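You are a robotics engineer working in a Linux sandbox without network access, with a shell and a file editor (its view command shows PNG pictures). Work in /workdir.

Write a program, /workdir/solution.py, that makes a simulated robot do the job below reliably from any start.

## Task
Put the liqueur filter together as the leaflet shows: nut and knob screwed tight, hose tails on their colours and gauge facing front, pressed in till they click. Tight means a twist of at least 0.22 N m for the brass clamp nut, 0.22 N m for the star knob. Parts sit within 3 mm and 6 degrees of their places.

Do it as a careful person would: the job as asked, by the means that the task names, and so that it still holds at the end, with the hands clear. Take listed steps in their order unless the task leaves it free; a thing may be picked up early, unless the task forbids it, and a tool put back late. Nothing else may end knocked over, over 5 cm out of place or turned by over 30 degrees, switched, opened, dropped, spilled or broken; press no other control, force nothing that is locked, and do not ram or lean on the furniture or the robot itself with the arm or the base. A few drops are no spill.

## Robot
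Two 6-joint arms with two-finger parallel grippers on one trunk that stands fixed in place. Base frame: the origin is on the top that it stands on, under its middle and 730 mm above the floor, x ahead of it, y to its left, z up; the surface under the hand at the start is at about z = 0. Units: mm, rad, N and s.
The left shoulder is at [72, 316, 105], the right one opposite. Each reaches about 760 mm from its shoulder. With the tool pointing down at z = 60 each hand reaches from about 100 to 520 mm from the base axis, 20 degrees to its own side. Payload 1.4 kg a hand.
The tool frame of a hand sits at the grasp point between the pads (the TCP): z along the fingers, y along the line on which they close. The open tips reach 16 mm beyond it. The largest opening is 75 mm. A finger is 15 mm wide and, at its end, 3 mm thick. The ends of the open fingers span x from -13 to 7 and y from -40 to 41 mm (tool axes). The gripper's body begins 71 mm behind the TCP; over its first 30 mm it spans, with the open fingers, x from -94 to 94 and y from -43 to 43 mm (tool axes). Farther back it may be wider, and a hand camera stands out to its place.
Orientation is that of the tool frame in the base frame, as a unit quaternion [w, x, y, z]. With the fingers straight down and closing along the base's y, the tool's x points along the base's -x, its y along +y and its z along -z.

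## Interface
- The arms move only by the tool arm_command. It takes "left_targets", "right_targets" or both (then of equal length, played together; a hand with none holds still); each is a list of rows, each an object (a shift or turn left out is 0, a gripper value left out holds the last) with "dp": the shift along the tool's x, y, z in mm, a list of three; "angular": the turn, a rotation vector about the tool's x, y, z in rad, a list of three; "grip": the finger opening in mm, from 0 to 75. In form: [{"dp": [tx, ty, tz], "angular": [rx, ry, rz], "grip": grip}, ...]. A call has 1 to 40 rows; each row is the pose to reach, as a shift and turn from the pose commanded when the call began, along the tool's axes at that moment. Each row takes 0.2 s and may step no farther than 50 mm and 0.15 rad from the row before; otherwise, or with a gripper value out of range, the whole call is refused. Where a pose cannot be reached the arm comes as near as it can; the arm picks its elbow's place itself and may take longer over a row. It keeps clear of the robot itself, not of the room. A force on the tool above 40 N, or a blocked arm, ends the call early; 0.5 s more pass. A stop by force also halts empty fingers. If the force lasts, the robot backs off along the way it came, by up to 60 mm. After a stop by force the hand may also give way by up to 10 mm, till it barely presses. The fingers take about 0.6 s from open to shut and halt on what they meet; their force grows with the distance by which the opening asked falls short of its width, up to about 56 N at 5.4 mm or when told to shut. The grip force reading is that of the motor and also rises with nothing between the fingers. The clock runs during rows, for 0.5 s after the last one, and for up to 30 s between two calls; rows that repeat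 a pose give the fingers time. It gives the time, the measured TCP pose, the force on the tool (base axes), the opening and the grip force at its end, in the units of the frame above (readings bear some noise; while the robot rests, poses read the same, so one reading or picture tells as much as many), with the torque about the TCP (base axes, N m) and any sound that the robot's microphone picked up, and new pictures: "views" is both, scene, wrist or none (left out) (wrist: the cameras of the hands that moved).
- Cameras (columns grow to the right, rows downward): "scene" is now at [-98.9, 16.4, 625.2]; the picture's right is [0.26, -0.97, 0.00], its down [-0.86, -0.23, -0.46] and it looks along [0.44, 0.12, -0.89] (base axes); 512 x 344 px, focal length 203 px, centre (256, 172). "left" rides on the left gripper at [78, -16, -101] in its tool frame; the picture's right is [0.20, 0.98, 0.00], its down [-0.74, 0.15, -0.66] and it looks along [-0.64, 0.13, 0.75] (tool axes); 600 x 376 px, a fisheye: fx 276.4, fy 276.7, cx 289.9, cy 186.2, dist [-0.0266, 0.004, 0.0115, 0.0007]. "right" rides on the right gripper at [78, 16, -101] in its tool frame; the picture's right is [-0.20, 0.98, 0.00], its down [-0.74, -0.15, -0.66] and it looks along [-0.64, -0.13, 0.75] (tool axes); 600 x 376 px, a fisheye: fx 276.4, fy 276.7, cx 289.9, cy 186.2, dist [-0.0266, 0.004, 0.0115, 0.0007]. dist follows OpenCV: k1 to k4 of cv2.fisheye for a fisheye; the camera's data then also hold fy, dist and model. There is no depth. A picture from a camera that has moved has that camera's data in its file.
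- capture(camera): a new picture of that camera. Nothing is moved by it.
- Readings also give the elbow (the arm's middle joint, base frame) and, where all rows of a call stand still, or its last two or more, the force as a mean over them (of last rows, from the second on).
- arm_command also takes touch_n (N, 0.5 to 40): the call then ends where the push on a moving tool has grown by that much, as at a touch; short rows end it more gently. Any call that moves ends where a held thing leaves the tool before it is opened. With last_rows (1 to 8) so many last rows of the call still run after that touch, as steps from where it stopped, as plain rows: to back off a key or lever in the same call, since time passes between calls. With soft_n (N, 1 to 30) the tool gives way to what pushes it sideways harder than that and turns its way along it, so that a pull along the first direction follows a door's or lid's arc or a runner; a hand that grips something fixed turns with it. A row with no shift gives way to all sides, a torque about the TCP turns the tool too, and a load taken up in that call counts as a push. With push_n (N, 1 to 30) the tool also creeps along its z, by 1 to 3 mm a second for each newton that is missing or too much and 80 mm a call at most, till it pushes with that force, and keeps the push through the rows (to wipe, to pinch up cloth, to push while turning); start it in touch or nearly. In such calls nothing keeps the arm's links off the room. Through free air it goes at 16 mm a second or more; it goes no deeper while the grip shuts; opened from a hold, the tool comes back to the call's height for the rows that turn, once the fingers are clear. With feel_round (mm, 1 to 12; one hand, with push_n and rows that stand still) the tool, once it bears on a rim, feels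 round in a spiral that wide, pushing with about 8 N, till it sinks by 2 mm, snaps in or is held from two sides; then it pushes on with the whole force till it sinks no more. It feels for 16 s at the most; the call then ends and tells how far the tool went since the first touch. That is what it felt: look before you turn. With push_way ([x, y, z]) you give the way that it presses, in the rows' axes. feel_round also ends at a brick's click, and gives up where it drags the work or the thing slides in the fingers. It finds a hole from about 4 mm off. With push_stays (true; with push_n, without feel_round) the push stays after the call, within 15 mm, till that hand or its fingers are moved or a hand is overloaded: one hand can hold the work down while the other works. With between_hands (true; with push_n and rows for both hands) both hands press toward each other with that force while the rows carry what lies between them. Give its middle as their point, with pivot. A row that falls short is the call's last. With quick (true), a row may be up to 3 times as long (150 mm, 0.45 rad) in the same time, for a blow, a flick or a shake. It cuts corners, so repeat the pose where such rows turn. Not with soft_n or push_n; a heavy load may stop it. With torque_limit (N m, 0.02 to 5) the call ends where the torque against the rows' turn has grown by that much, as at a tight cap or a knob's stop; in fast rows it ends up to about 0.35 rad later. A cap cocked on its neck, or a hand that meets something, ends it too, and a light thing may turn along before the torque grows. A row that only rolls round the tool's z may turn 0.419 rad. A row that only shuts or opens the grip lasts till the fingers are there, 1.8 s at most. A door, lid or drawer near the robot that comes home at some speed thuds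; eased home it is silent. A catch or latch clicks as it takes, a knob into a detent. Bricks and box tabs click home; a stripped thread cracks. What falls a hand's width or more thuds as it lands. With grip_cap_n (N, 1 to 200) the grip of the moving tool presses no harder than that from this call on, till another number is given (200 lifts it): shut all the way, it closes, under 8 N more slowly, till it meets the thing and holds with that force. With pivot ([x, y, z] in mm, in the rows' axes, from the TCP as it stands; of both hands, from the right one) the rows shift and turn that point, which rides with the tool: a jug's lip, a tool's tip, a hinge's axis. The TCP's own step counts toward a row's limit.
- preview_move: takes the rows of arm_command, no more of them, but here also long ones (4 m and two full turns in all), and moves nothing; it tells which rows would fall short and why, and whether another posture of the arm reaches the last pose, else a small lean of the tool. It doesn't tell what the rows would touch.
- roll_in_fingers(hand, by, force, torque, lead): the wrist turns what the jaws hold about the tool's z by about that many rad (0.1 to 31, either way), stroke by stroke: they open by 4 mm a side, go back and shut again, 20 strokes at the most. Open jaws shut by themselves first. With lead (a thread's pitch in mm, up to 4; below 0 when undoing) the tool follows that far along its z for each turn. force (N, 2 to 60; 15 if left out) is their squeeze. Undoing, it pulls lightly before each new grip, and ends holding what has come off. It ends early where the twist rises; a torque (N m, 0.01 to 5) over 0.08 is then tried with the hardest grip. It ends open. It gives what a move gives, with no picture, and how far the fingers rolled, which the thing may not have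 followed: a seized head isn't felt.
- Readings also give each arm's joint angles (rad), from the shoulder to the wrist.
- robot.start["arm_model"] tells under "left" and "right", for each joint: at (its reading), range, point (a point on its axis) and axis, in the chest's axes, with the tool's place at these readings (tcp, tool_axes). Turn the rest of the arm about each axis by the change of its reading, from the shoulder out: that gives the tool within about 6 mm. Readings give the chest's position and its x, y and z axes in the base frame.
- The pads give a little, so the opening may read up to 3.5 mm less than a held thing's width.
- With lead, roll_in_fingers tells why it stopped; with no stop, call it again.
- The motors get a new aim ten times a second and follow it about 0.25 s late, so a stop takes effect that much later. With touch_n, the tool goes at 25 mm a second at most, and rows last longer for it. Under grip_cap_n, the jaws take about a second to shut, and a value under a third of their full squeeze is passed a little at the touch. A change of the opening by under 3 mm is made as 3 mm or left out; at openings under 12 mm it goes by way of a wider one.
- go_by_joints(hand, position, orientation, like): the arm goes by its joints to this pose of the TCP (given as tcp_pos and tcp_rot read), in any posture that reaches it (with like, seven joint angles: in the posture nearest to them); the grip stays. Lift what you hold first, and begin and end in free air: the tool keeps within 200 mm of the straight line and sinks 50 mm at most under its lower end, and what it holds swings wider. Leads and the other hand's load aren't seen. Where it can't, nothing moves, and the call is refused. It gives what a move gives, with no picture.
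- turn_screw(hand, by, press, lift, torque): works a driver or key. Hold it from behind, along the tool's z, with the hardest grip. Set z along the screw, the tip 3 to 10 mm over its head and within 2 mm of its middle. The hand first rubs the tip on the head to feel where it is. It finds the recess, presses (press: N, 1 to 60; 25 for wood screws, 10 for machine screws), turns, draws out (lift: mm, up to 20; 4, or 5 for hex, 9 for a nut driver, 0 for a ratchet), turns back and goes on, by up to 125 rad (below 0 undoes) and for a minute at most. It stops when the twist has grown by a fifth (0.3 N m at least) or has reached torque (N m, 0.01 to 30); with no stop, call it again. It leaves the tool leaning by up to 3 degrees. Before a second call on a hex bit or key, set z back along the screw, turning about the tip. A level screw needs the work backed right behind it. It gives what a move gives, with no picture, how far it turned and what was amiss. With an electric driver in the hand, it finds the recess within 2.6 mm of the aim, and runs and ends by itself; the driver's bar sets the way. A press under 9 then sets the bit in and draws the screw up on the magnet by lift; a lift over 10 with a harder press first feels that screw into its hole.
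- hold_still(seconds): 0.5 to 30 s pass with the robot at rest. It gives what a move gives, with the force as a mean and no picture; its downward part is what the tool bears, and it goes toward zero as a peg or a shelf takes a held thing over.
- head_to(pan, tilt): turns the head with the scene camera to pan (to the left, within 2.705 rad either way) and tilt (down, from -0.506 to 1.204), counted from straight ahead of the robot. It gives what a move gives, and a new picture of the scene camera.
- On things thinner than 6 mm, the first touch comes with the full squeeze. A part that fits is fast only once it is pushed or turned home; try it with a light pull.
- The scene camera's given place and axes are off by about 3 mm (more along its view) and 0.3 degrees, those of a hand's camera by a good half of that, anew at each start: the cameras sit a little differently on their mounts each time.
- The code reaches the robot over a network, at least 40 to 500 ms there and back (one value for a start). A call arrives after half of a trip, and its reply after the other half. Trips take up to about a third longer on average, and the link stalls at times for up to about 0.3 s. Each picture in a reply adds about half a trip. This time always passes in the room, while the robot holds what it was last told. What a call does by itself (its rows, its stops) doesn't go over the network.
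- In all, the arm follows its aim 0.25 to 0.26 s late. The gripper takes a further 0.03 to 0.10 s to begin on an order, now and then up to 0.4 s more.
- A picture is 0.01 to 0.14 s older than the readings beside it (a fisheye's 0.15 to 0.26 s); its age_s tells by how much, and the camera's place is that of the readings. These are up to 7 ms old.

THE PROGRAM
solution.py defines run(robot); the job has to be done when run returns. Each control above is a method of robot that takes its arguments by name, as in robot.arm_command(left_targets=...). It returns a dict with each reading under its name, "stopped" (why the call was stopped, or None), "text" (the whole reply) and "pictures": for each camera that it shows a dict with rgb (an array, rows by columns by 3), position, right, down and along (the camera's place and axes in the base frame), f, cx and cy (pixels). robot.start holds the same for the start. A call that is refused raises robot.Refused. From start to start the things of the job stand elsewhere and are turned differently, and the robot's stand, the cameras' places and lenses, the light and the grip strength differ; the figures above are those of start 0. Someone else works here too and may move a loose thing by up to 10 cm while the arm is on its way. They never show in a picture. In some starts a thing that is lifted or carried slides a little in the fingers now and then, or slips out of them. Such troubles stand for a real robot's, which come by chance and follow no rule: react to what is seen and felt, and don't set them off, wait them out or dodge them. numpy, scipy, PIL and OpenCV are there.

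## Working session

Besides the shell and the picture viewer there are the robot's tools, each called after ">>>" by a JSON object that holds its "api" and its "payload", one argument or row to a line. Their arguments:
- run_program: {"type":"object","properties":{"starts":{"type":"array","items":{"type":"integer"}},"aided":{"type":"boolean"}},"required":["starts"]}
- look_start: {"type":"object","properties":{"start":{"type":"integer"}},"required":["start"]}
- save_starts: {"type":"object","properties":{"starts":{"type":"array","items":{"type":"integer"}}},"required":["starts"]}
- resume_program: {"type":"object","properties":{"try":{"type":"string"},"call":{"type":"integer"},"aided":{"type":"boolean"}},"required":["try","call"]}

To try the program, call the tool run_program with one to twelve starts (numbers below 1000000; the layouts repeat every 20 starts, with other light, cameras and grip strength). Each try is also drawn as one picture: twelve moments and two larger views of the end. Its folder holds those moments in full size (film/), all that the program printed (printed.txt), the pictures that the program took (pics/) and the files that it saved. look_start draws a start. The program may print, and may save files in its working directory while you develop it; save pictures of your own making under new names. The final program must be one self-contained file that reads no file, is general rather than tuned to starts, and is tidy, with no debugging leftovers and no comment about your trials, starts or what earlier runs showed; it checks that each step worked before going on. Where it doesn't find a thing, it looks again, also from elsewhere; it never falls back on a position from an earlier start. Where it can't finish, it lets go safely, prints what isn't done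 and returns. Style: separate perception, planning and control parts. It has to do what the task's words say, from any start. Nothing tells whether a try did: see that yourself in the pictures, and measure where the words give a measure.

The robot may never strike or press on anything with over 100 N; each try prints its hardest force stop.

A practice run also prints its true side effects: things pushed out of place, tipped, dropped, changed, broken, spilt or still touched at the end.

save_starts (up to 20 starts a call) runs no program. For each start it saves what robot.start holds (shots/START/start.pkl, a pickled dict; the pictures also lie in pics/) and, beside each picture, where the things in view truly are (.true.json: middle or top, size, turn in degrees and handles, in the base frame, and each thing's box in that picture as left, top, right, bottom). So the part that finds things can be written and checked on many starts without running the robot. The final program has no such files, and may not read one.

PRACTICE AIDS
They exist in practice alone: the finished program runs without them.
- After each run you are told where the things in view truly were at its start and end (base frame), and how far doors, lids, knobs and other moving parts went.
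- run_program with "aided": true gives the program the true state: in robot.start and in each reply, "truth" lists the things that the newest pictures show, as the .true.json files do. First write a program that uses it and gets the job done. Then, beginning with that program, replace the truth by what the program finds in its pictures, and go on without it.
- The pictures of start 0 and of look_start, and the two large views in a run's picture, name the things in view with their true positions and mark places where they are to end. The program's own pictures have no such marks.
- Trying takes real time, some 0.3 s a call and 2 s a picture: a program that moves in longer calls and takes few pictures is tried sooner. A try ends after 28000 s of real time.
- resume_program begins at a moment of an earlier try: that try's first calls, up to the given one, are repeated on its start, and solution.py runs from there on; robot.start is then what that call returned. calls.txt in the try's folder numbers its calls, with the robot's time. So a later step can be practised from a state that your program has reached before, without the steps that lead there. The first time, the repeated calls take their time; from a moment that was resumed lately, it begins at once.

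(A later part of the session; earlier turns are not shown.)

```bash
cd /workdir; python3 -c "
import json,pickle
for i in range(20):
    d=pickle.load(open(f'shots/{i}/start.pkl','rb'))
    print('---',i,d['left_tcp_pos'],d['right_tcp_pos'],d['head pan, tilt'],d['pictures']['scene']['f'])
    seen={}
    for c in ['scene','left','right']:
        for t in json.load(open(f'shots/{i}/pics/000_{c}.true.json'))['things']:
            seen[(t['name'],tuple(t['centre']))]=t
    s=''
    for k in sorted(seen):
        t=seen[k]
        if t['name'] in('filter pad','disc board') and t.get('tilt')==0: continue
        nm=t['name'].split()
        nm=nm[0] if 'tail' in nm else nm[-1]
        s+=f\"{nm}{tuple(int(v) for v in t['centre'])}\".replace(' ','')
        if nm in ('base','gauge') and 'yaw' in t: s+=f\"y{int(t['yaw'])}\"
        if t.get('tilt',1): s+=f\" TILT\"+str({a:b for a,b in t.items() if a not in ('name','centre','box','size')})
        s+=' '
    print(s)
"
```

```text
--- 0 [187.5, 532.6, 127.9] [304.2, -295.9, 127.1] [0.262, 1.098] 202.6
blue(207,-73,33) seal(322,-73,19) nut(209,435,15) disc(56,467,5) disc(355,340,13) disc(358,430,13) disc(362,519,13) base(303,155,81)y-98 bowl(395,-250,60) gauge(216,-212,44)y-86 knob(205,345,21) yellow(211,-143,33) 
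--- 1 [182.5, 533.7, 120.6] [398.0, -295.1, 123.9] [0.25, 0.951] 210.3
blue(212,-75,33) seal(328,-78,19) nut(214,469,15) disc(28,486,5) disc(352,290,5) disc(364,456,13) disc(372,546,13) base(295,116,81)y175 bowl(397,-180,60) gauge(217,-215,44)y-88 knob(206,380,21) yellow(215,-145,33) 
--- 2 [394.2, 295.6, 121.3] [396.3, -296.0, 123.7] [-0.23, 1.072] 265.2
blue(221,-359,33) seal(335,-371,19) nut(210,116,15) disc(37,121,5) disc(358,22,13) disc(360,112,13) disc(363,241,13) base(307,-180,81)y-17 bowl(404,-522,60) towel(530,253,18) TILT{'corners': [[415.0, 114.0, 1.0], [659.0, 209.0, 14.0], [634.0, 302.0, 19.0], [492.0, 364.0, 1.0]], 'top_z': 66.0, 'own_corners': [[622.0, 272.0, 1.0], [492.0, 364.0, 1.0], [471.0, 112.0, 1.0], [669.0, 241.0, 1.0]], 'lies_open': 0.31} gauge(214,-499,44)y-93 knob(208,26,21) yellow(218,-429,33) 
--- 3 [170.9, 538.9, 121.3] [396.9, -295.5, 123.8] [0.433, 0.862] 228.5
blue(192,-12,20) TILT{'yaw': -155.0, 'tilt': 90, 'foot_top_z': [8.0, 32.0]} seal(318,-55,19) nut(214,461,15) disc(21,518,5) disc(362,367,13) disc(364,457,13) disc(367,547,13) base(292,146,81)y26 bowl(414,-189,60) gauge(216,-197,44)y-85 knob(196,349,21) yellow(210,-128,33) 
--- 4 [396.0, 295.0, 114.3] [397.4, -295.6, 123.1] [-0.164, 0.923] 192.7
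blue(284,-115,12) TILT{'yaw': -121.0, 'tilt': 90, 'foot_top_z': [-1.0, 25.0]} seal(383,-218,19) nut(252,289,15) disc(224,403,13) disc(402,292,13) disc(404,202,13) disc(409,407,13) base(358,9,81)y-172 bowl(370,-423,59) TILT{'yaw': 177.0, 'tilt': 11, 'foot_top_z': [0.0, 119.0]} gauge(268,-351,44)y-90 knob(246,168,21) yellow(241,-289,20) TILT{'yaw': 0.0, 'tilt': 90, 'foot_top_z': [6.0, 34.0]} 
--- 5 [394.9, 295.5, 120.3] [396.4, -295.1, 123.3] [0.04, 0.92] 233.8
blue(274,-173,20) TILT{'yaw': 33.0, 'tilt': 90, 'foot_top_z': [5.0, 34.0]} board(357,-298,10) seal(392,-238,19) nut(251,289,15) disc(213,402,12) TILT{'yaw': -79.0, 'tilt': 15, 'foot_top_z': [-1.0, 26.0]} disc(401,289,13) disc(401,379,13) disc(412,208,13) base(407,-4,81)y78 bowl(446,-406,60) gauge(219,-306,17)y22 TILT{'yaw': 22.0, 'tilt': 97, 'foot_top_z': [-2.0, 36.0]} knob(244,167,21) yellow(272,-292,33) 
--- 6 [181.8, 533.9, 123.6] [304.4, -296.9, 126.8] [0.22, 0.834] 192.9
blue(201,-11,20) TILT{'yaw': 170.0, 'tilt': 90, 'foot_top_z': [8.0, 32.0]} seal(333,-69,19) nut(201,428,15) disc(-1,478,5) disc(351,439,13) disc(351,529,13) disc(379,329,13) base(304,140,81)y-164 bowl(387,-249,60) gauge(218,-201,44)y-90 knob(201,349,21) yellow(218,-131,33) 
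--- 7 [396.3, 296.1, 120.9] [397.6, -295.0, 123.8] [-0.19, 1.035] 245.2
blue(261,-241,12) TILT{'yaw': 127.0, 'tilt': 86, 'foot_top_z': [-4.0, 29.0]} board(349,-393,10) seal(385,-334,19) nut(256,161,15) disc(83,155,5) disc(401,99,13) disc(401,189,13) disc(404,320,13) base(354,-78,81)y-91 bowl(462,-463,60) gauge(204,-430,20)y-5 TILT{'yaw': -5.0, 'tilt': 82, 'foot_top_z': [-7.0, 48.0]} knob(251,99,21) yellow(264,-386,33) 
--- 8 [397.3, 294.8, 121.2] [396.3, -295.2, 124.1] [-0.33, 1.073] 253.8
blue(250,-345,13) TILT{'yaw': 19.0, 'tilt': 84, 'foot_top_z': [-4.0, 30.0]} board(337,-480,10) seal(368,-418,19) nut(244,112,15) disc(86,149,5) disc(392,19,13) disc(403,113,13) disc(405,234,13) base(340,-209,81)y3 bowl(437,-527,60) gauge(251,-549,44)y-91 knob(224,8,21) yellow(252,-479,33) 
--- 9 [394.4, 295.1, 121.4] [398.6, -295.5, 123.7] [-0.047, 1.061] 191.8
blue(268,-211,33) board(353,-281,10) seal(383,-219,19) nut(223,269,15) disc(112,418,5) disc(389,201,13) disc(406,334,13) disc(412,420,13) base(351,-2,81)y-88 bowl(454,-325,60) gauge(268,-351,44)y-90 knob(239,201,21) yellow(239,-297,20) TILT{'yaw': 92.0, 'tilt': 90, 'foot_top_z': [8.0, 32.0]} 
--- 10 [395.8, 295.6, 120.2] [397.5, -294.8, 123.6] [0.171, 0.827] 246.8
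blue(257,-179,33) seal(372,-188,19) nut(252,302,15) disc(203,421,9) TILT{'yaw': 55.0, 'tilt': 9, 'foot_top_z': [-2.0, 21.0]} disc(395,202,13) disc(402,291,13) disc(408,381,13) base(358,-4,81)y-10 bowl(473,-295,60) gauge(255,-319,44)y-91 knob(240,188,21) yellow(256,-249,33) 
--- 11 [395.3, 295.2, 121.2] [396.8, -295.9, 124.0] [-0.066, 1.058] 213.1
blue(248,-219,33) board(329,-293,10) seal(362,-233,19) nut(226,290,15) disc(378,183,13) disc(389,272,13) disc(417,409,12) TILT{'yaw': -117.0, 'tilt': 15, 'foot_top_z': [-2.0, 27.0]} base(340,-11,81)y19 bowl(372,-414,60) gauge(240,-358,44)y-93 knob(229,202,21) yellow(244,-288,33) 
--- 12 [396.2, 295.6, 121.3] [397.1, -295.5, 124.1] [0.175, 0.836] 198.7
blue(228,-120,33) board(314,-189,10) seal(343,-126,19) nut(195,382,15) disc(170,509,13) disc(345,383,13) disc(346,293,13) disc(346,524,12) TILT{'yaw': 87.0, 'tilt': 14, 'foot_top_z': [0.0, 24.0]} base(291,104,81)y-77 bowl(419,-291,60) gauge(230,-260,44)y-89 knob(190,277,21) yellow(229,-190,33) 
--- 13 [398.4, 295.5, 116.0] [396.7, -295.6, 124.4] [-0.436, 1.0] 249.1
blue(255,-351,20) TILT{'yaw': -64.0, 'tilt': 90, 'foot_top_z': [5.0, 34.0]} seal(356,-413,19) nut(265,112,15) disc(110,131,5) disc(414,21,13) disc(415,111,13) disc(434,204,13) base(394,-189,81)y95 bowl(329,-588,60) gauge(244,-548,44)y-89 knob(264,22,21) yellow(243,-478,33) 
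--- 14 [396.9, 295.5, 120.4] [397.2, -295.6, 123.6] [-0.079, 1.056] 191.8
blue(263,-214,33) seal(378,-223,19) nut(266,279,15) disc(241,418,12) TILT{'yaw': -150.0, 'tilt': 15, 'foot_top_z': [-3.0, 27.0]} disc(415,285,13) disc(429,202,13) disc(436,375,13) base(360,-14,81)y-87 bowl(440,-402,60) gauge(261,-354,44)y-91 knob(274,203,21) yellow(262,-284,33) 
--- 15 [396.2, 295.3, 130.0] [397.1, -295.5, 129.6] [-0.288, 1.077] 214.8
blue(214,-370,33) seal(329,-371,19) nut(201,139,15) disc(37,114,5) disc(347,17,13) disc(351,139,13) disc(366,228,13) base(308,-175,81)y176 bowl(427,-505,60) towel(530,253,18) TILT{'corners': [[415.0, 114.0, 1.0], [659.0, 209.0, 14.0], [634.0, 302.0, 19.0], [492.0, 364.0, 1.0]], 'top_z': 66.0, 'own_corners': [[622.0, 272.0, 1.0], [492.0, 364.0, 1.0], [471.0, 112.0, 1.0], [669.0, 241.0, 1.0]], 'lies_open': 0.31} gauge(221,-510,44)y-87 knob(186,66,21) yellow(218,-440,33) 
--- 16 [396.1, 295.0, 121.0] [396.7, -295.5, 123.8] [-0.185, 0.965] 226.9
blue(242,-375,20) TILT{'yaw': 0.0, 'tilt': 90, 'foot_top_z': [8.0, 32.0]} seal(361,-425,19) nut(261,104,15) disc(120,64,5) disc(346,286,5) disc(411,14,13) disc(411,104,13) base(342,-195,81)y45 bowl(406,-599,60) leaflet(613,-250,133) gauge(251,-562,44)y-88 knob(261,14,21) yellow(248,-492,33) 
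--- 17 [180.4, 533.1, 123.2] [396.5, -295.6, 124.1] [0.201, 1.014] 227.0
blue(196,-58,33) seal(311,-70,19) nut(201,439,15) disc(8,428,5) disc(351,349,13) disc(351,439,13) disc(367,553,13) base(291,148,81)y136 bowl(341,-258,60) gauge(190,-197,44)y-93 knob(182,324,21) yellow(193,-128,33) 
--- 18 [397.5, 295.3, 114.3] [395.9, -295.0, 123.8] [-0.201, 1.018] 226.1
blue(280,-194,13) TILT{'yaw': 14.0, 'tilt': 84, 'foot_top_z': [-6.0, 32.0]} board(353,-331,10) seal(383,-269,19) nut(259,235,15) disc(174,232,5) disc(406,138,13) disc(409,236,13) disc(409,326,13) base(348,-39,81)y-90 bowl(456,-431,60) gauge(268,-401,44)y-90 knob(260,145,21) yellow(268,-331,33) 
--- 19 [174.5, 532.1, 128.0] [394.6, -294.1, 125.8] [0.241, 0.846] 206.2
blue(209,-14,20) TILT{'yaw': -29.0, 'tilt': 90, 'foot_top_z': [8.0, 33.0]} seal(333,-68,19) nut(206,443,15) disc(28,513,5) disc(352,539,13) disc(355,449,13) disc(383,336,13) base(301,168,81)y1 bowl(412,-270,58) TILT{'yaw': 31.0, 'tilt': 9, 'foot_top_z': [-1.0, 117.0]} gauge(245,-265,16)y-17 TILT{'yaw': -17.0, 'tilt': 103, 'foot_top_z': [-2.0, 35.0]} knob(209,353,21) yellow(218,-131,33) 
```

```bash
cd /workdir; ls runs runs/*/ ; python3 -c "
import cv2, numpy as np
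ims=[]
for i in [4,5,7,9,13,19]:
    ims.append(np.hstack([cv2.imread(f'shots/{i}/pics/000_{c}.png') for c in ('left','right')]))
cv2.imwrite('v/w.png',np.vstack([np.hstack(ims[0:1]),ims[1],ims[4],ims[5]]))
"; python3 - <<'E'
import json
for i in (5,16):
  for t in json.load(open(f'/workdir/shots/{i}/pics/000_scene.true.json'))['things']:
    if 'board' in t['name'] or 'leaf' in t['name']: print(t)
E
```

```text
runs:
002_start5

runs/002_start5/:
pics
{'name': 'bowl board', 'centre': [357.0, -298.0, 10.0], 'size': [260.0, 270.0, 20.0], 'yaw': -94.0, 'tilt': 0, 'foot_top_z': [0.0, 20.0], 'box': [311, 151, 399, 225]}
{'name': 'filter leaflet', 'centre': [613.0, -250.0, 133.0], 'size': [420.0, 193.0, 265.0], 'yaw': -93.0, 'tilt': 0, 'foot_top_z': [0.0, 265.0], 'box': [220, 37, 342, 134]}
```

View /workdir/v/w.png

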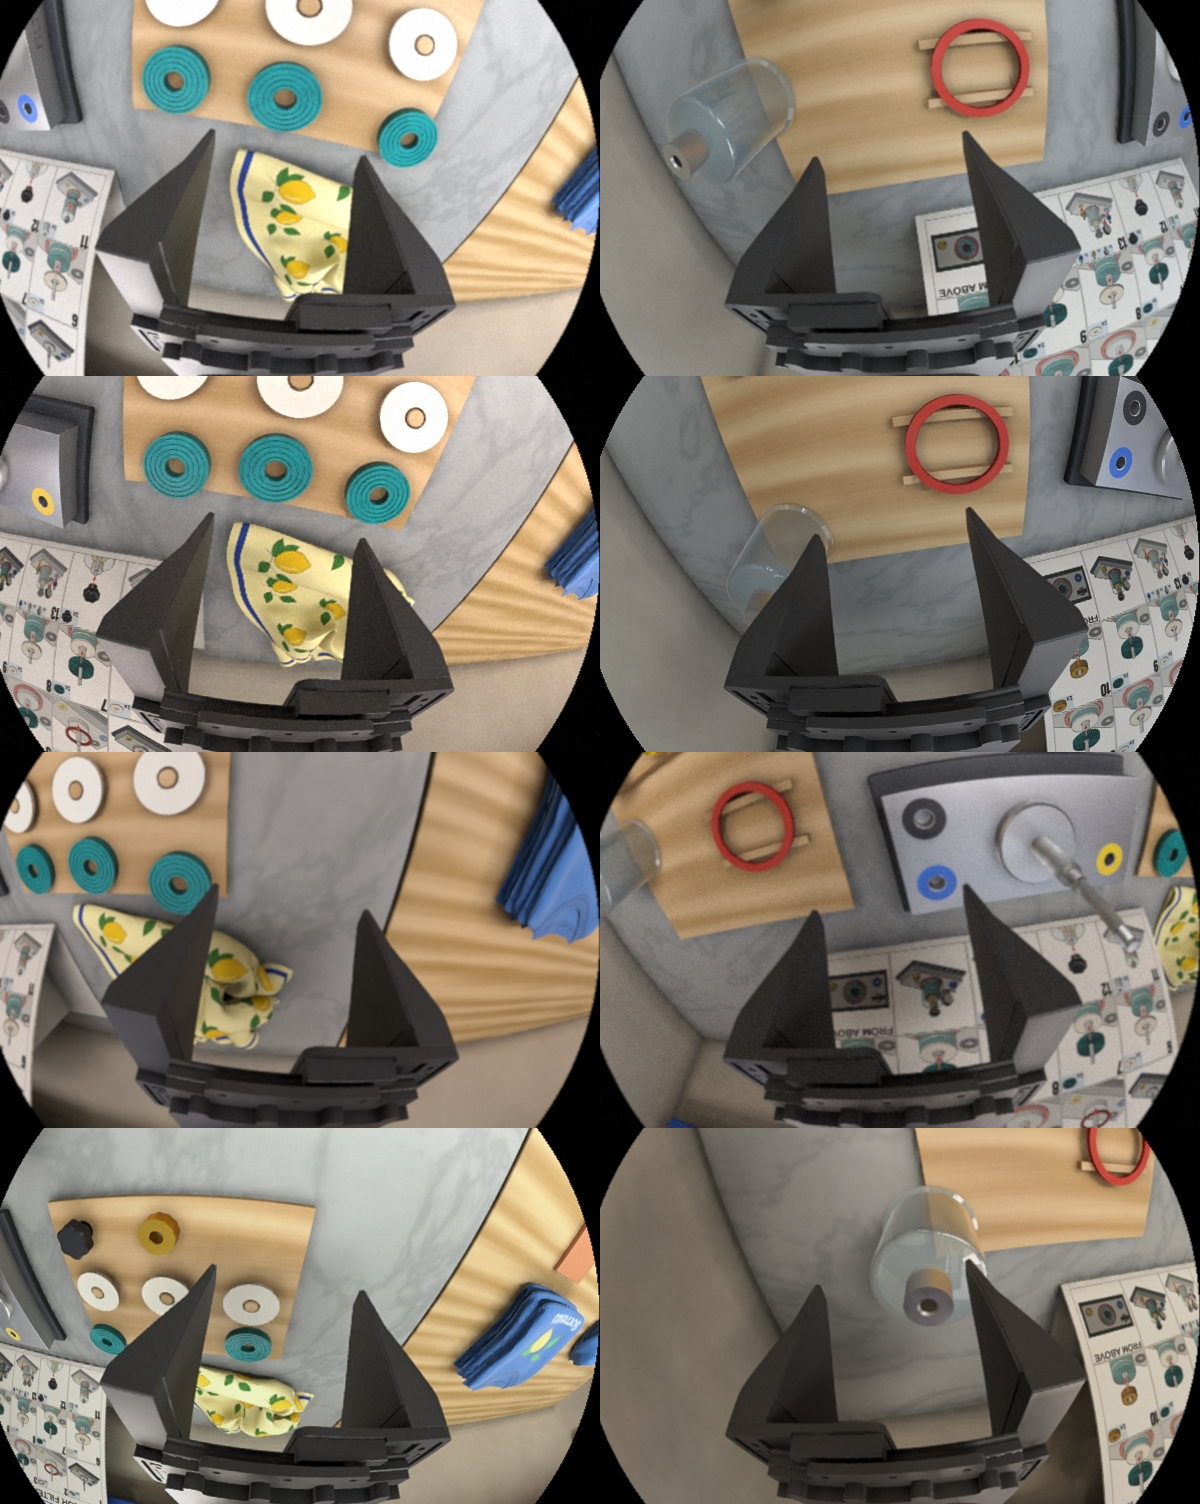

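```bash
cd /workdir; cat > dev.py <<'E'
import numpy as np, pickle, cv2
from scipy.spatial.transform import Rotation as Rot
np.set_printoptions(precision=2,suppress=True,linewidth=160)
def qR(q): return Rot.from_quat([q[1],q[2],q[3],q[0]]).as_matrix()
def Rq(R):
    x,y,z,w=Rot.from_matrix(R).as_quat(); return [float(w),float(x),float(y),float(z)]
def rv(R): return Rot.from_matrix(R).as_rotvec()
def Rv(v): return Rot.from_rotvec(v).as_matrix()
DOWN=np.diag([-1.,1,-1])
def ori(yaw=0,pitch=0,roll=0):
    "yaw about base z, fingers leaned outward by pitch, then roll about tool z (deg)"
    return Rv([0,0,np.radians(yaw)])@Rv([0,-np.radians(pitch),0])@DOWN@Rv([0,0,np.radians(roll)])
class Kin:
    def __init__(s,m,chest):
        k=[0,1,3,4,5,6]; s.k=k
        s.q0=np.array(m['at'])[k]; s.lim=np.array(m['range'])[k]
        s.p=np.array(m['point'])[k]+chest; s.a=np.array(m['axis'])[k]; s.a/=np.linalg.norm(s.a,axis=1)[:,None]
        s.tcp=np.array(m['tcp'])+chest; s.R=Rot.from_matrix(np.array(m['tool_axes']).T).as_matrix()
    def fk(s,q,jac=False):
        R=np.eye(3); t=np.zeros(3); P=[];A=[]
        for i in range(6):
            P.append(R@s.p[i]+t); A.append(R@s.a[i])
            Ri=Rv(s.a[i]*(q[i]-s.q0[i])); t=R@(s.p[i]-Ri@s.p[i])+t; R=R@Ri
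        p=R@s.tcp+t
        if jac:
            P=np.array(P);A=np.array(A)
            return p,R@s.R,np.vstack([np.cross(A,p-P).T,A.T]),P
        return p,R@s.R
    def ik(s,p,R,q=None):
        q=np.array(s.q0 if q is None else q,float); W=np.array([1,1,1,200,200,200.])
        for it in range(60):
            pp,RR,J,_=s.fk(q,True); e=np.r_[p-pp,rv(R@RR.T)]*W
            if np.linalg.norm(e)<0.05: break
            J=J*W[:,None]; d=np.linalg.solve(J.T@J+25*np.eye(6),J.T@e)
            q=np.clip(q+d*min(1,0.4/np.abs(d).max()),s.lim[:,0],s.lim[:,1])
        return q,np.linalg.norm(e)
class Bot:
    def __init__(s,robot):
        s.r=robot; s.last=dict(robot.start); s.log=[]; s.n=0
        s.cmd={h:s.pose(h) for h in('left','right')}
        if 'arm_model' in robot.start:
            s.kin={h:Kin(robot.start['arm_model'][h],np.array(robot.start['chest position'])) for h in('left','right')}
    def pose(s,h): return np.array(s.last[h+'_tcp_pos']),qR(s.last[h+'_tcp_rot'])
    def call(s,name,tag='',**k):
        r=getattr(s.r,name)(**k); s.last.update(r); s.log.append((name,tag,k,r,{h:(c[0].copy(),c[1].copy()) for h,c in s.cmd.items()})); return r
    def move(s,h,p=None,R=None,grip=None,step=30,astep=0.12,hold=0,tag='',**k):
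        p0,R0=s.cmd[h]; p=p0 if p is None else np.array(p,float); R=R0 if R is None else R
        d=R0.T@(p-p0); w=rv(R0.T@R); n=int(max(1,np.ceil(np.linalg.norm(d)/step),np.ceil(np.linalg.norm(w)/astep)))
        if n+hold>40:
            s.move(h,(p+p0)/2,R0@Rv(w/2),grip,step,astep); return s.move(h,p,R,grip,step,astep,hold,tag,**k)
        rows=[dict(dp=list(d*min(1,i/n)),angular=list(w*min(1,i/n))) for i in range(1,n+1+hold)]
        if grip is not None:
            for r in rows: r['grip']=grip
        s.cmd[h]=(p,R)
        r=s.call('arm_command',tag,**{h+'_targets':rows},**k)
        pm,Rm=s.pose(h)
        print(f"{tag} t={r['t']} {h} cmd",p,'err',pm-p,'rot',np.degrees(rv(Rm@R.T)),'F',r[h+'_ft_force'],'g',r[h+'_grip_width'],r['stopped'] or '')
        return r
    def save(s): pickle.dump((s.r.start,s.log),open('log.pkl','wb'))
E
python3 - <<'E'
import sys; sys.path.insert(0,'/workdir')
from dev import *
d=pickle.load(open('/workdir/shots/0/start.pkl','rb'))
K=Kin(d['arm_model']['right'],np.array(d['chest position']))
print(K.fk(K.q0))
print(K.lim)
for pitch in (0,10,20,30,45,60,90):
  print('pitch',pitch)
  for z in (15,60,100,130,160,190,220):
    ok=[r for r in range(60,800,10) if K.ik(np.array([60+r,-300,z]),ori(0,pitch))[1]<0.5]
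    print('  z',z,ok[0] if ok else None,ok[-1] if ok else None)
E
```

```text
(array([ 304.2, -295.7,  126.9]), array([[-1.  ,  0.  , -0.01],
       [ 0.  ,  1.  ,  0.01],
       [ 0.01,  0.01, -1.  ]]))
[[-2.58  3.02]
 [-1.54  2.06]
 [ 0.03  3.05]
 [-1.54  1.54]
 [ 0.03  3.11]
 [-2.06  2.06]]
pitch 0
  z 15 60 460
  z 60 60 440
  z 100 60 410
  z 130 70 370
  z 160 130 320
  z 190 None None
  z 220 None None
pitch 10
  z 15 60 510
  z 60 60 490
  z 100 60 470
  z 130 60 440
  z 160 90 410
  z 190 140 370
  z 220 None None
pitch 20
  z 15 60 550
  z 60 60 530
  z 100 60 520
  z 130 60 500
  z 160 70 480
  z 190 100 450
  z 220 140 410
pitch 30
  z 15 60 590
  z 60 60 580
  z 100 60 560
  z 130 60 550
  z 160 60 530
  z 190 80 510
  z 220 100 480
pitch 45
  z 15 130 660
  z 60 100 650
  z 100 70 630
  z 130 60 620
  z 160 60 600
  z 190 60 580
  z 220 60 560
pitch 60
  z 15 260 710
  z 60 180 710
  z 100 150 690
  z 130 130 680
  z 160 90 670
  z 190 60 660
  z 220 60 640
pitch 90
  z 15 510 770
  z 60 440 770
  z 100 340 770
  z 130 310 770
  z 160 240 760
  z 190 220 760
  z 220 200 750
```

```bash
cd /workdir; cat >> dev.py <<'E'
def ray(P,uv):
    uv=np.asarray(uv,float); x=(uv[...,0]-P['cx'])/P['f']; y=(uv[...,1]-P['cy'])/P.get('fy',P['f'])
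    if 'dist' in P:
        k=P['dist']; td=np.hypot(x,y)+1e-12; t=td.copy()
        for _ in range(8): t=td/(1+k[0]*t**2+k[1]*t**4+k[2]*t**6+k[3]*t**8)
        d=np.stack([x/td*np.sin(t),y/td*np.sin(t),np.cos(t)],-1)
    else: d=np.stack([x,y,np.ones_like(x)],-1)
    return d@np.array([P['right'],P['down'],P['along']])
def proj(P,X):
    c=(np.asarray(X,float)-P['position'])@np.array([P['right'],P['down'],P['along']]).T
    if 'dist' in P:
        k=P['dist']; r=np.hypot(c[...,0],c[...,1])+1e-12; t=np.arctan2(r,c[...,2]); s=t*(1+k[0]*t**2+k[1]*t**4+k[2]*t**6+k[3]*t**8)/r
    else: s=1/c[...,2]
    return np.stack([c[...,0]*s*P['f']+P['cx'],c[...,1]*s*P.get('fy',P['f'])+P['cy']],-1)
def onz(P,uv,z):
    d=ray(P,uv); return P['position']+d*((z-P['position'][2])/d[...,2])[...,None]
E
python3 - <<'E'
import sys; sys.path.insert(0,'/workdir')
from dev import *
d=pickle.load(open('/workdir/shots/0/start.pkl','rb'))
P=d['pictures']['scene']
print(onz(P,[[218,104],[320,125]],0),onz(P,[[221,14],[349,34]],265))
print(onz(P,[[230,127],[224,138],[266,153]],45))
E
```

```text
[[477.09 335.76   0.  ]
 [475.49 -89.87   0.  ]] [[617.85 329.3  265.  ]
 [611.39 -87.8  265.  ]]
[[340.17 232.04  45.  ]
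 [288.09 236.94  45.  ]
 [265.93  79.43  45.  ]]
```

```bash
cd /workdir; cat > solution.py <<'E'
from dev import *
CAM={'left':np.array([78,-16,-101.]),'right':np.array([78,16,-101.])}
def run(robot):
    b=Bot(robot)
    n=np.array([-0.885,0,0.465]); up=np.array([0.465,0,0.885])
    b.move('left',[230,400,200],ori(0,25),tag='up')
    for s,ys in((260,(290,200,120)),(190,(120,200,290)),(130,(290,))):
        for y in ys:
            c=np.array([476,y,0])+up*s+n*168
            R=ori(-8,21); b.move('left',c-R@CAM['left'],R,views='wrist',tag=f'leaf{s}_{y}')
    b.move('left',[260,420,200],ori(0,25),tag='up')
    b.move('right',[300,-250,220],ori(0,25),tag='up')
    for s,ys in((260,(40,-40)),(190,(-40,40)),(130,(20,-40))):
        for y in ys:
            c=np.array([476,y,0])+up*s+n*168
            R=ori(8,21); b.move('right',c-R@CAM['right'],R,views='wrist',tag=f'leaf{s}_{y}')
    b.save()
E
python3 - <<'E'
import sys; sys.path.insert(0,'/workdir')
from dev import *
n=np.array([-0.885,0,0.465]); up=np.array([0.465,0,0.885])
for s in (260,190,130):
  c=np.array([476,0,0])+up*s+n*168; R=ori(-8,21); print(c,c-R@np.array([78,-16,-101.]))
E
```

```text
[448.22   0.   308.22] [558.4    0.67 241.88]
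[415.67   0.   246.27] [525.85   0.67 179.93]
[387.77   0.   193.17] [497.95   0.67 126.83]
```

```bash
cd /workdir; sed -i 's/ori(-8,21)/ori(-8,42)/; s/ori(8,21)/ori(8,42)/; s/n\*168/n*160/; s/(260,/(250,/; s/(190,/(170,/; s/(130,/(110,/' solution.py; sed -i 's/(110,(290,))/(110,(290,250))/' solution.py; cat solution.py
```

```text
from dev import *
CAM={'left':np.array([78,-16,-101.]),'right':np.array([78,16,-101.])}
def run(robot):
    b=Bot(robot)
    n=np.array([-0.885,0,0.465]); up=np.array([0.465,0,0.885])
    b.move('left',[230,400,200],ori(0,25),tag='up')
    for s,ys in((250,(290,200,120)),(170,(120,200,290)),(110,(290,250))):
        for y in ys:
            c=np.array([476,y,0])+up*s+n*160
            R=ori(-8,42); b.move('left',c-R@CAM['left'],R,views='wrist',tag=f'leaf{s}_{y}')
    b.move('left',[260,420,200],ori(0,25),tag='up')
    b.move('right',[300,-250,220],ori(0,25),tag='up')
    for s,ys in((250,(40,-40)),(170,(-40,40)),(110,(20,-40))):
        for y in ys:
            c=np.array([476,y,0])+up*s+n*160
            R=ori(8,42); b.move('right',c-R@CAM['right'],R,views='wrist',tag=f'leaf{s}_{y}')
    b.save()
```

>>> {"api": "run_program", "payload": {
  "starts": [0],
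  "aided": true
}}

```text
start 0: the program crashed; ended at 0 s after 0 calls; force stops 0; side effects: none; picture: runs/003_start0/film.png
truly, at the start (base frame, mm): filter base middle [303.0, 155.0, 81.0], turned -98.0 degrees; drain disc middle [362.0, 519.0, 13.0], turned 88.0 degrees; filter pad middle [287.0, 522.0, 18.0], turned 88.0 degrees; drain disc middle [358.0, 430.0, 13.0], turned 88.0 degrees; filter pad middle [284.0, 432.0, 18.0], turned 88.0 degrees; drain disc middle [355.0, 340.0, 13.0], turned 88.0 degrees; filter pad middle [280.0, 343.0, 18.0], turned 88.0 degrees; drain disc middle [56.0, 467.0, 5.0], turned -107.0 degrees; bowl seal middle [322.0, -73.0, 19.0], turned 94.0 degrees; filter bowl middle [395.0, -250.0, 60.0], turned -129.0 degrees; brass clamp nut middle [209.0, 435.0, 15.0], turned 88.0 degrees; star knob middle [205.0, 345.0, 21.0], turned 88.0 degrees; blue hose tail middle [207.0, -73.0, 33.0], turned -86.0 degrees; yellow hose tail middle [211.0, -143.0, 33.0], turned -86.0 degrees; pressure gauge middle [216.0, -212.0, 44.0], turned -86.0 degrees; disc board middle [284.0, 432.0, 11.0], turned -92.0 degrees
truly, at the end (base frame, mm): filter base middle [303.0, 155.0, 81.0], turned -98.0 degrees; drain disc middle [362.0, 519.0, 13.0], turned 88.0 degrees; filter pad middle [287.0, 522.0, 18.0], turned 88.0 degrees; drain disc middle [358.0, 430.0, 13.0], turned 88.0 degrees; filter pad middle [284.0, 432.0, 18.0], turned 88.0 degrees; drain disc middle [355.0, 340.0, 13.0], turned 88.0 degrees; filter pad middle [280.0, 343.0, 18.0], turned 88.0 degrees; drain disc middle [56.0, 467.0, 5.0], turned -107.0 degrees; bowl seal middle [322.0, -73.0, 19.0], turned 94.0 degrees; filter bowl middle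 [395.0, -250.0, 60.0], turned -129.0 degrees; brass clamp nut middle [209.0, 435.0, 15.0], turned 88.0 degrees; star knob middle [205.0, 345.0, 21.0], turned 88.0 degrees; blue hose tail middle [207.0, -73.0, 33.0], turned -86.0 degrees; yellow hose tail middle [211.0, -143.0, 33.0], turned -86.0 degrees; pressure gauge middle [216.0, -212.0, 44.0], turned -86.0 degrees; disc board middle [284.0, 432.0, 11.0], turned -92.0 degrees
Traceback (most recent call last):
  File "solution.py", line 1, in <module>
    from dev import *
ModuleNotFoundError: No module named 'dev'
```

```bash
cd /workdir; sed -i '1i import sys; sys.path.insert(0,"/workdir")' solution.py; ls runs/003_start0
```

```text
film
film.png
pics
printed.txt
solution.py
```

>>> {"api": "run_program", "payload": {
  "starts": [0]
}}

```text
start 0: the program ran to its end; ended at 27 s after 17 calls; force stops 0; side effects: none; picture: runs/004_start0/film.png
truly, at the start (base frame, mm): filter base middle [303.0, 155.0, 81.0], turned -98.0 degrees; drain disc middle [362.0, 519.0, 13.0], turned 88.0 degrees; filter pad middle [287.0, 522.0, 18.0], turned 88.0 degrees; drain disc middle [358.0, 430.0, 13.0], turned 88.0 degrees; filter pad middle [284.0, 432.0, 18.0], turned 88.0 degrees; drain disc middle [355.0, 340.0, 13.0], turned 88.0 degrees; filter pad middle [280.0, 343.0, 18.0], turned 88.0 degrees; drain disc middle [56.0, 467.0, 5.0], turned -107.0 degrees; bowl seal middle [322.0, -73.0, 19.0], turned 94.0 degrees; filter bowl middle [395.0, -250.0, 60.0], turned -129.0 degrees; brass clamp nut middle [209.0, 435.0, 15.0], turned 88.0 degrees; star knob middle [205.0, 345.0, 21.0], turned 88.0 degrees; blue hose tail middle [207.0, -73.0, 33.0], turned -86.0 degrees; yellow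 hose tail middle [211.0, -143.0, 33.0], turned -86.0 degrees; pressure gauge middle [216.0, -212.0, 44.0], turned -86.0 degrees; disc board middle [284.0, 432.0, 11.0], turned -92.0 degrees
truly, at the end (base frame, mm): filter base middle [303.0, 155.0, 81.0], turned -98.0 degrees; drain disc middle [362.0, 519.0, 13.0], turned 88.0 degrees; filter pad middle [287.0, 522.0, 18.0], turned 88.0 degrees; drain disc middle [358.0, 430.0, 13.0], turned 88.0 degrees; filter pad middle [284.0, 432.0, 18.0], turned 88.0 degrees; drain disc middle [355.0, 340.0, 13.0], turned 88.0 degrees; filter pad middle [280.0, 343.0, 18.0], turned 88.0 degrees; drain disc middle [56.0, 467.0, 5.0], turned -107.0 degrees; bowl seal middle [322.0, -73.0, 19.0], turned 94.0 degrees; filter bowl middle [395.0, -250.0, 60.0], turned -129.0 degrees; brass clamp nut middle [209.0, 435.0, 15.0], turned 88.0 degrees; star knob middle [205.0, 345.0, 21.0], turned 88.0 degrees; blue hose tail middle [207.0, -73.0, 33.0], turned -86.0 degrees; yellow hose tail middle [211.0, -143.0, 33.0], turned -86.0 degrees; pressure gauge middle [216.0, -212.0, 44.0], turned -86.0 degrees; bowl board middle [296.0, -137.0, 10.0], turned -86.0 degrees
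up t=1.8 left cmd [230. 400. 200.] err [1.7 4.7 0.5] rot [ 0.98 -0.18  0.34] F [0.3, 1.2, 1.3] g 75.0 
leaf250_290 t=5.1 left cmd [577.2  288.37 272.78] err [-16.6    8.43  -5.28] rot [0.29 0.79 0.35] F [-2.3, 0.2, -1.1] g 75.0 
leaf250_200 t=6.4 left cmd [577.2  198.37 272.78] err [-15.6   35.33  -4.78] rot [0.11 0.07 0.06] F [0.4, 0.0, 0.7] g 75.0 
leaf250_120 t=7.3 left cmd [577.2  118.37 272.78] err [-18.1   98.93  -3.58] rot [-0.05 -0.06  0.12] F [-0.9, 0.3, 0.2] g 75.0 
leaf170_120 t=8.7 left cmd [540.   118.37 201.98] err [-18.5  100.43 -13.38] rot [0.18 1.67 0.16] F [5.0, -1.5, 1.9] g 75.0 
leaf170_200 t=10.0 left cmd [540.   198.37 201.98] err [-19.    97.53 -10.88] rot [0.08 1.31 0.99] F [4.2, -0.8, 2.7] g 75.0 
leaf170_290 t=11.3 left cmd [540.   288.37 201.98] err [-21.2   97.83  -6.58] rot [0.16 0.33 0.93] F [-3.7, -1.7, -3.1] g 75.0 
leaf110_290 t=12.6 left cmd [512.1  288.37 148.88] err [-18.2   98.03  -8.68] rot [0.   1.17 0.84] F [4.6, 0.4, 2.0] g 75.0 
leaf110_250 t=13.7 left cmd [512.1  248.37 148.88] err [-20.2   99.13  -8.78] rot [-0.11  1.18  0.19] F [3.7, 1.6, 2.4] g 75.0 
up t=16.7 left cmd [260. 420. 200.] err [-21.6  94.7  -6. ] rot [0.32 0.76 0.66] F [-0.8, -2.4, -1.9] g 75.0 
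up t=18.1 right cmd [ 300. -250.  220.] err [-1.3  0.  -5.4] rot [0.06 1.68 0.25] F [-0.2, -1.1, -0.5] g 75.0 
leaf250_40 t=20.6 right cmd [577.2   41.63 272.78] err [-101.9  -108.23  -18.78] rot [ 0.27  5.74 -2.7 ] F [-3.1, -1.4, -1.7] g 75.0 
leaf250_-40 t=21.9 right cmd [577.2  -38.37 272.78] err [-106.8  -106.93  -22.28] rot [-0.47  6.78 -3.2 ] F [2.7, 1.5, 2.4] g 75.0 
leaf170_-40 t=23.3 right cmd [540.   -38.37 201.98] err [-115.   -107.13  -17.48] rot [-0.42  6.78 -2.69] F [3.4, 1.1, 2.0] g 75.0 
leaf170_40 t=24.6 right cmd [540.    41.63 201.98] err [-111.2  -109.33  -15.28] rot [ 0.2   6.1  -2.59] F [-4.2, -3.5, -3.1] g 75.0 
leaf110_20 t=26.0 right cmd [512.1   21.63 148.88] err [-116.2  -105.33  -15.18] rot [-0.47  6.89 -2.58] F [2.4, 1.3, 0.9] g 75.0 
leaf110_-40 t=27.1 right cmd [512.1  -38.37 148.88] err [-120.6  -104.63  -14.48] rot [-0.46  6.56 -3.2 ] F [1.5, 2.3, 2.1] g 75.0
```

```bash
cd /workdir; ls runs/004_start0 runs/004_start0/pics; cat runs/004_start0/calls.txt | cut -c1-200 | head -5; python3 - <<'E'
import sys; sys.path.insert(0,'/workdir')
from dev import *
st,log=pickle.load(open('runs/004_start0/log.pkl','rb'))
print(log[2][3]['text']); print(log[2][3].keys())
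ims=[cv2.rotate(l[3]['pictures'][c]['rgb'][...,::-1],cv2.ROTATE_180) for l in log for c in l[3]['pictures']]
print(len(ims))
ims+=[ims[0]*0]
cv2.imwrite('v/a.png',np.vstack([np.hstack(ims[i*3:i*3+3]) for i in range(5)]))
E
```

```text
runs/004_start0:
calls.txt
film
film.png
log.pkl
pics
printed.txt
solution.py

runs/004_start0/pics:
000_left.json
000_left.png
000_right.json
000_right.png
000_scene.json
000_scene.png
002_left.json
002_left.png
004_left.json
004_left.png
005_left.json
005_left.png
006_left.json
006_left.png
007_left.json
007_left.png
008_left.json
008_left.png
010_left.json
010_left.png
011_left.json
011_left.png
015_right.json
015_right.png
016_right.json
016_right.png
018_right.json
018_right.png
019_right.json
019_right.png
020_right.json
020_right.png
021_right.json
021_right.png
1 1.8 s arm_command
2 5.1 s arm_command
3 6.4 s arm_command
4 7.3 s arm_command
5 8.7 s arm_command
t: 6.4
left_tcp_pos: [561.6, 233.7, 268.0]
left_tcp_rot: [0.357, 0.065, 0.932, -0.024]
left_ft_force: [0.4, 0.0, 0.7]
left_wrist_torque: [0.02, -0.06, -0.04]
left_grip_width: 75.0
left_grip_force: 0.1
left_joint angles: [0.131, 0.745, 0.0, 0.284, 1.381, 1.567, -0.009]
left_elbow: [257.1, 274.1, 299.0]
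left hand out of reach, approached as far as the arm can: row 3 (row 3: the arm can't take that pose from this posture; short by 31.0 mm and 0.0 rad)
right_tcp_pos: [304.2, -295.7, 127.0]
right_tcp_rot: [-0.004, 0.001, 1.0, 0.003]
right_ft_force: [0.3, -0.2, 0.9]
right_wrist_torque: [0.0, -0.01, 0.01]
right_grip_width: 75.0
right_grip_force: 0.0
right_joint angles: [0.01, 0.07, 0.0, 1.747, 1.333, 1.564, 0.012]
right_elbow: [98.0, -300.0, 367.9]
left joints allow a turn about the tool's z of: [0.349, -0.349]
chest position: [-0.1, 0.1, 104.9]
chest axes: [[1.0, 0.0, 0.0], [0.0, 1.0, 0.0], [0.0, 0.0, 1.0]]
head pan, tilt: [0.262, 1.098]
dict_keys(['stopped', 'text', 't', 'left_tcp_pos', 'left_tcp_rot', 'left_ft_force', 'left_wrist_torque', 'left_grip_width', 'left_grip_force', 'left_joint angles', 'left_elbow', 'left hand out of reach, approached as far as the arm can', 'right_tcp_pos', 'right_tcp_rot', 'right_ft_force', 'right_wrist_torque', 'right_grip_width', 'right_grip_force', 'right_joint angles', 'right_elbow', "left joints allow a turn about the tool's z of", 'chest position', 'chest axes', 'head pan, tilt', 'pictures'])
14
```

View /workdir/v/a.png

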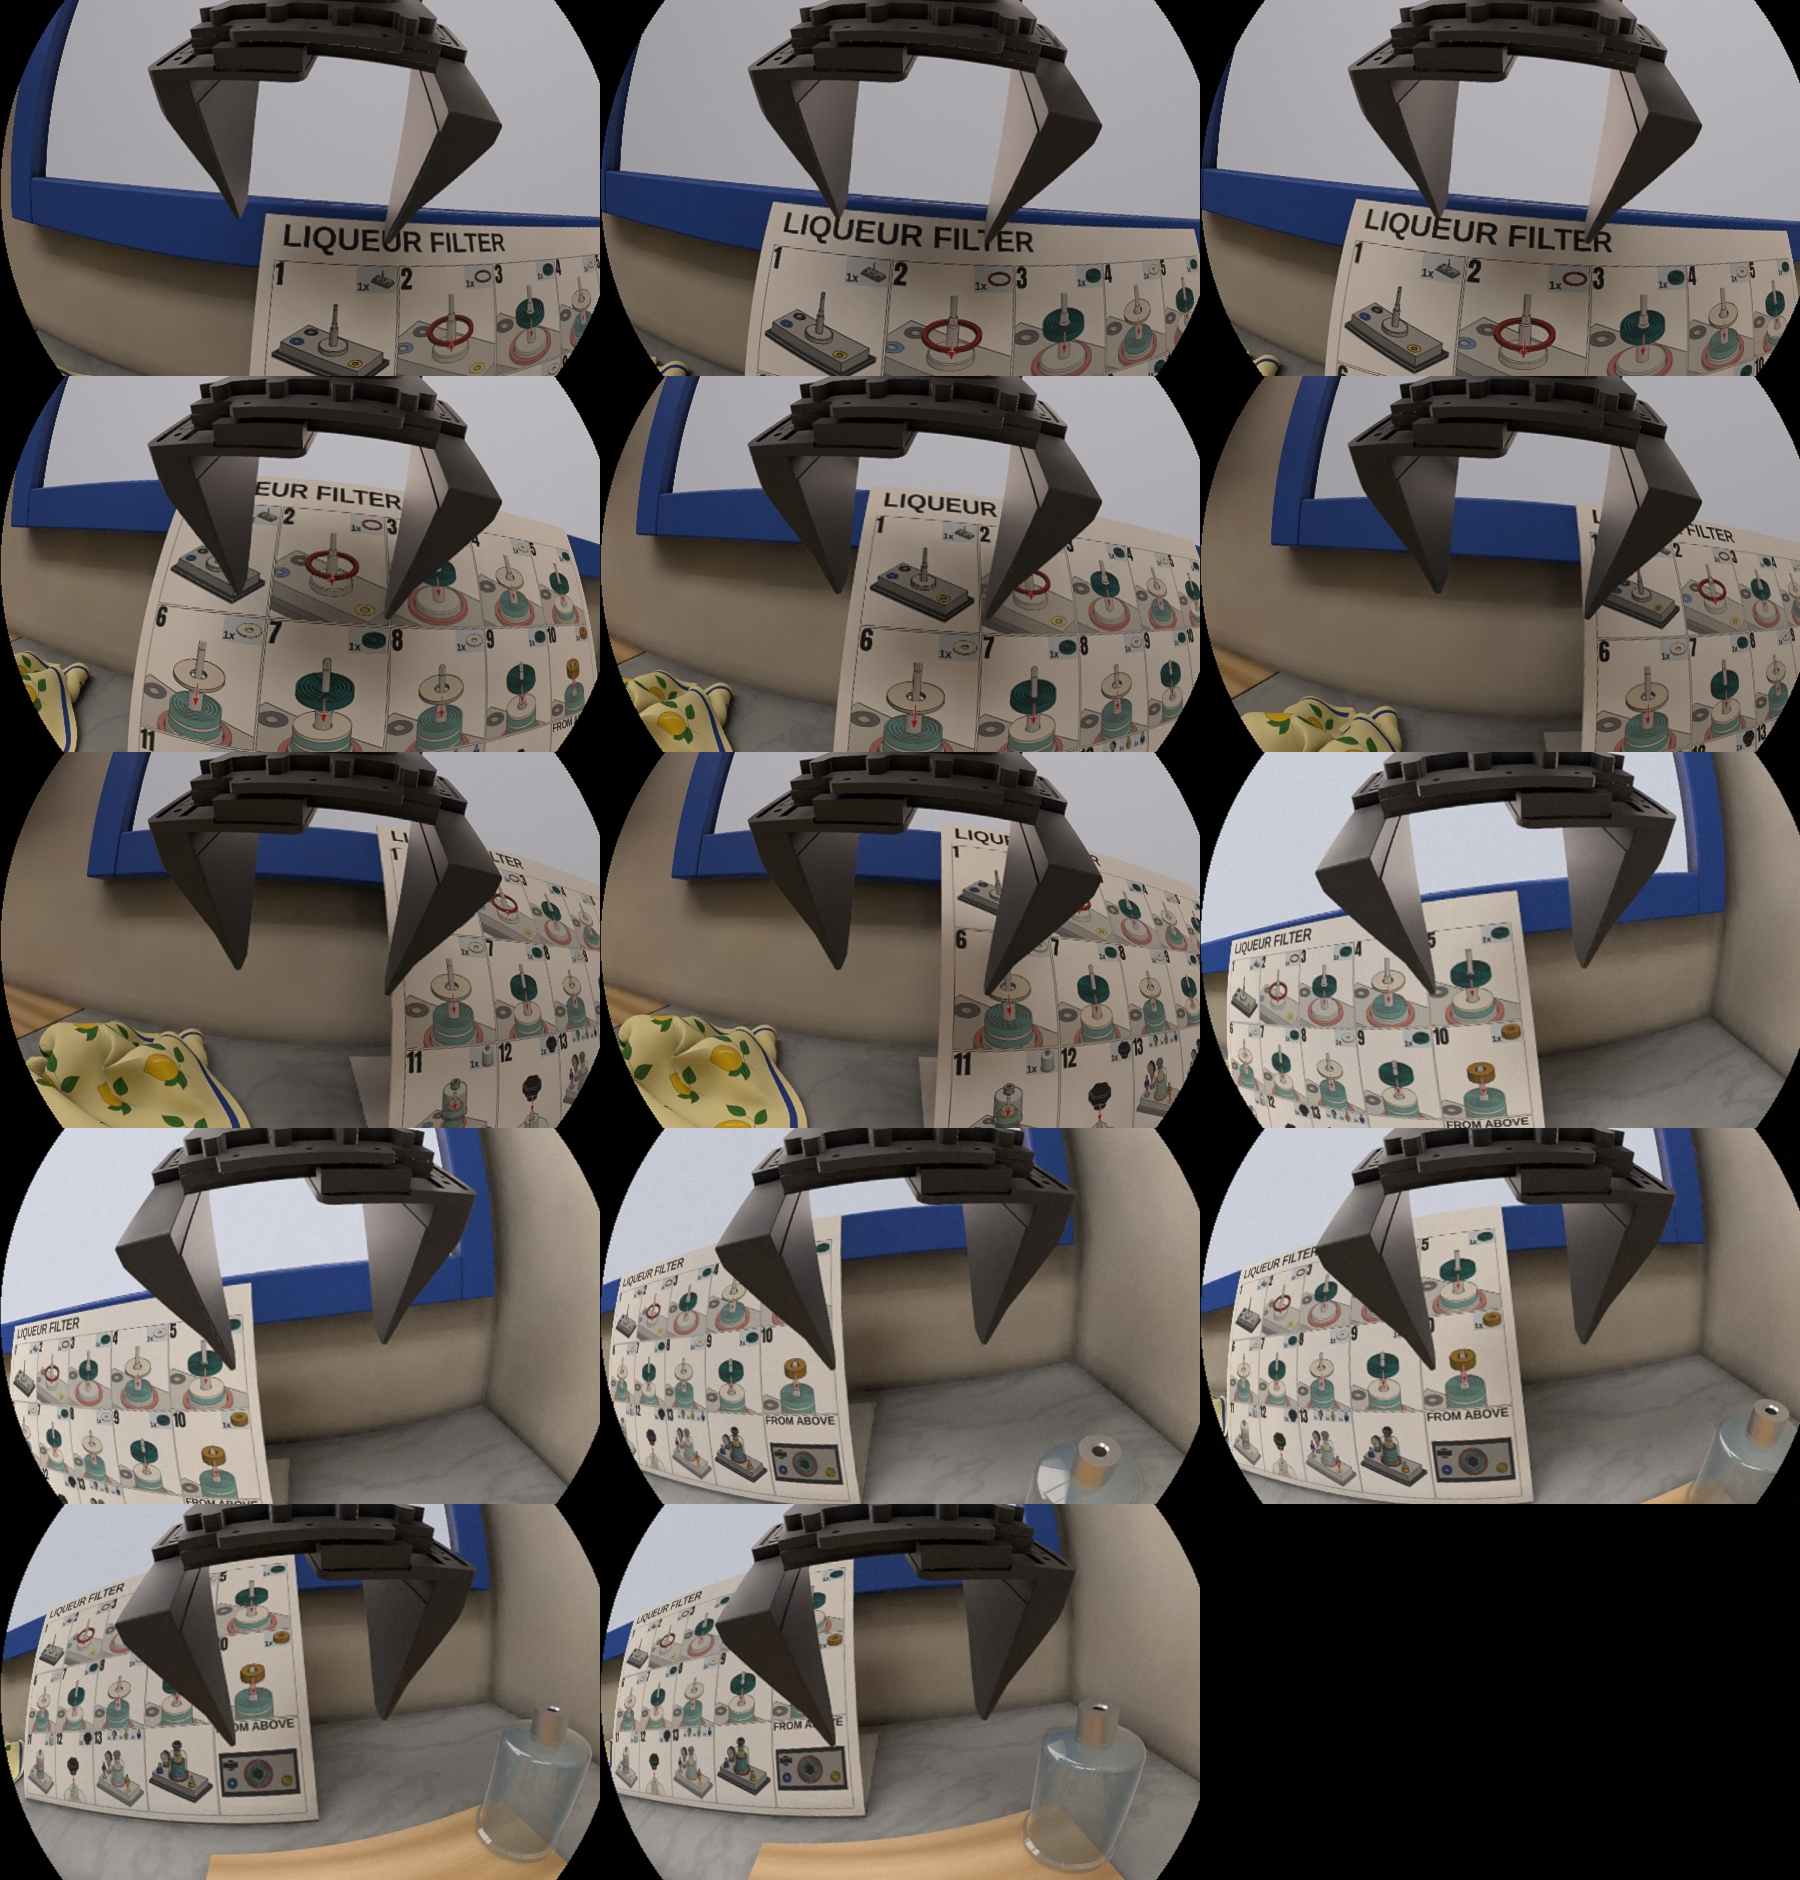

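```bash
cd /workdir; cat >> dev.py <<'E'
CAM={'left':np.array([78,-16,-101.]),'right':np.array([78,16,-101.])}
AX={'left':np.array([60,300.]),'right':np.array([60,-300.])}
def az(h,p): return np.degrees(np.arctan2(p[1]-AX[h][1],p[0]-AX[h][0]))
def sheet(ims,cols,path,scale=1):
    ims=[cv2.resize(i,None,fx=scale,fy=scale,interpolation=cv2.INTER_CUBIC) if scale!=1 else i for i in ims]
    while len(ims)%cols: ims.append(ims[0]*0)
    cv2.imwrite(path,np.vstack([np.hstack(ims[i:i+cols]) for i in range(0,len(ims),cols)])[...,::-1])
E
cat > solution.py <<'E'
import sys; sys.path.insert(0,"/workdir")
from dev import *
def run(robot):
    b=Bot(robot)
    def go(h,p,pitch,roll=0,yaw=None,**k):
        R=ori(az(h,p) if yaw is None else yaw,pitch,roll)
        e=b.kin[h].ik(np.array(p,float),R)[1]
        if e>0.5: print('unreach',p,pitch,e); return
        b.move(h,p,R,views='wrist',**k)
    go('right',[330,-250,200],25)
    go('right',[400,-100,170],35)
    go('right',[470,-30,100],35,yaw=15,tag='leaf')
    go('right',[470,40,100],35,yaw=25,tag='leaf')
    go('right',[465,80,90],40,yaw=25,tag='leaf')
    go('right',[380,-60,170],35)
    go('right',[350,-60,70],0,tag='seal')
    go('right',[330,-60,60],45,tag='seal')
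    go('right',[250,-70,110],0,tag='tail')
    go('right',[240,-60,85],40,tag='tail')
    go('right',[250,-140,110],0,tag='tail')
    go('right',[240,-180,115],30,tag='gauge')
    go('right',[230,-200,115],0,roll=90,tag='gauge')
    go('right',[230,-200,115],0,roll=-90,tag='gauge')
    go('right',[300,-250,150],10,tag='bowl')
    go('right',[400,-250,150],20,tag='bowl')
    go('right',[320,-260,100],70,tag='bowl')
    go('right',[300,-300,170],20)
    go('left',[230,430,70],0,tag='nut')
    go('left',[230,430,60],45,tag='nut')
    go('left',[230,350,65],45,tag='knob')
    go('left',[370,345,60],0,tag='disc')
    go('left',[370,345,50],45,tag='disc')
    go('left',[340,260,100],10,tag='port')
    go('left',[330,240,80],10,tag='port')
    go('left',[300,240,200],25)
    go('left',[330,140,200],25,tag='rod')
    go('left',[260,190,170],55,tag='rod')
    go('left',[265,185,110],55,tag='rod')
    go('left',[230,220,190],25,tag='rod')
    b.save()
E
```

```text
(no output)
```

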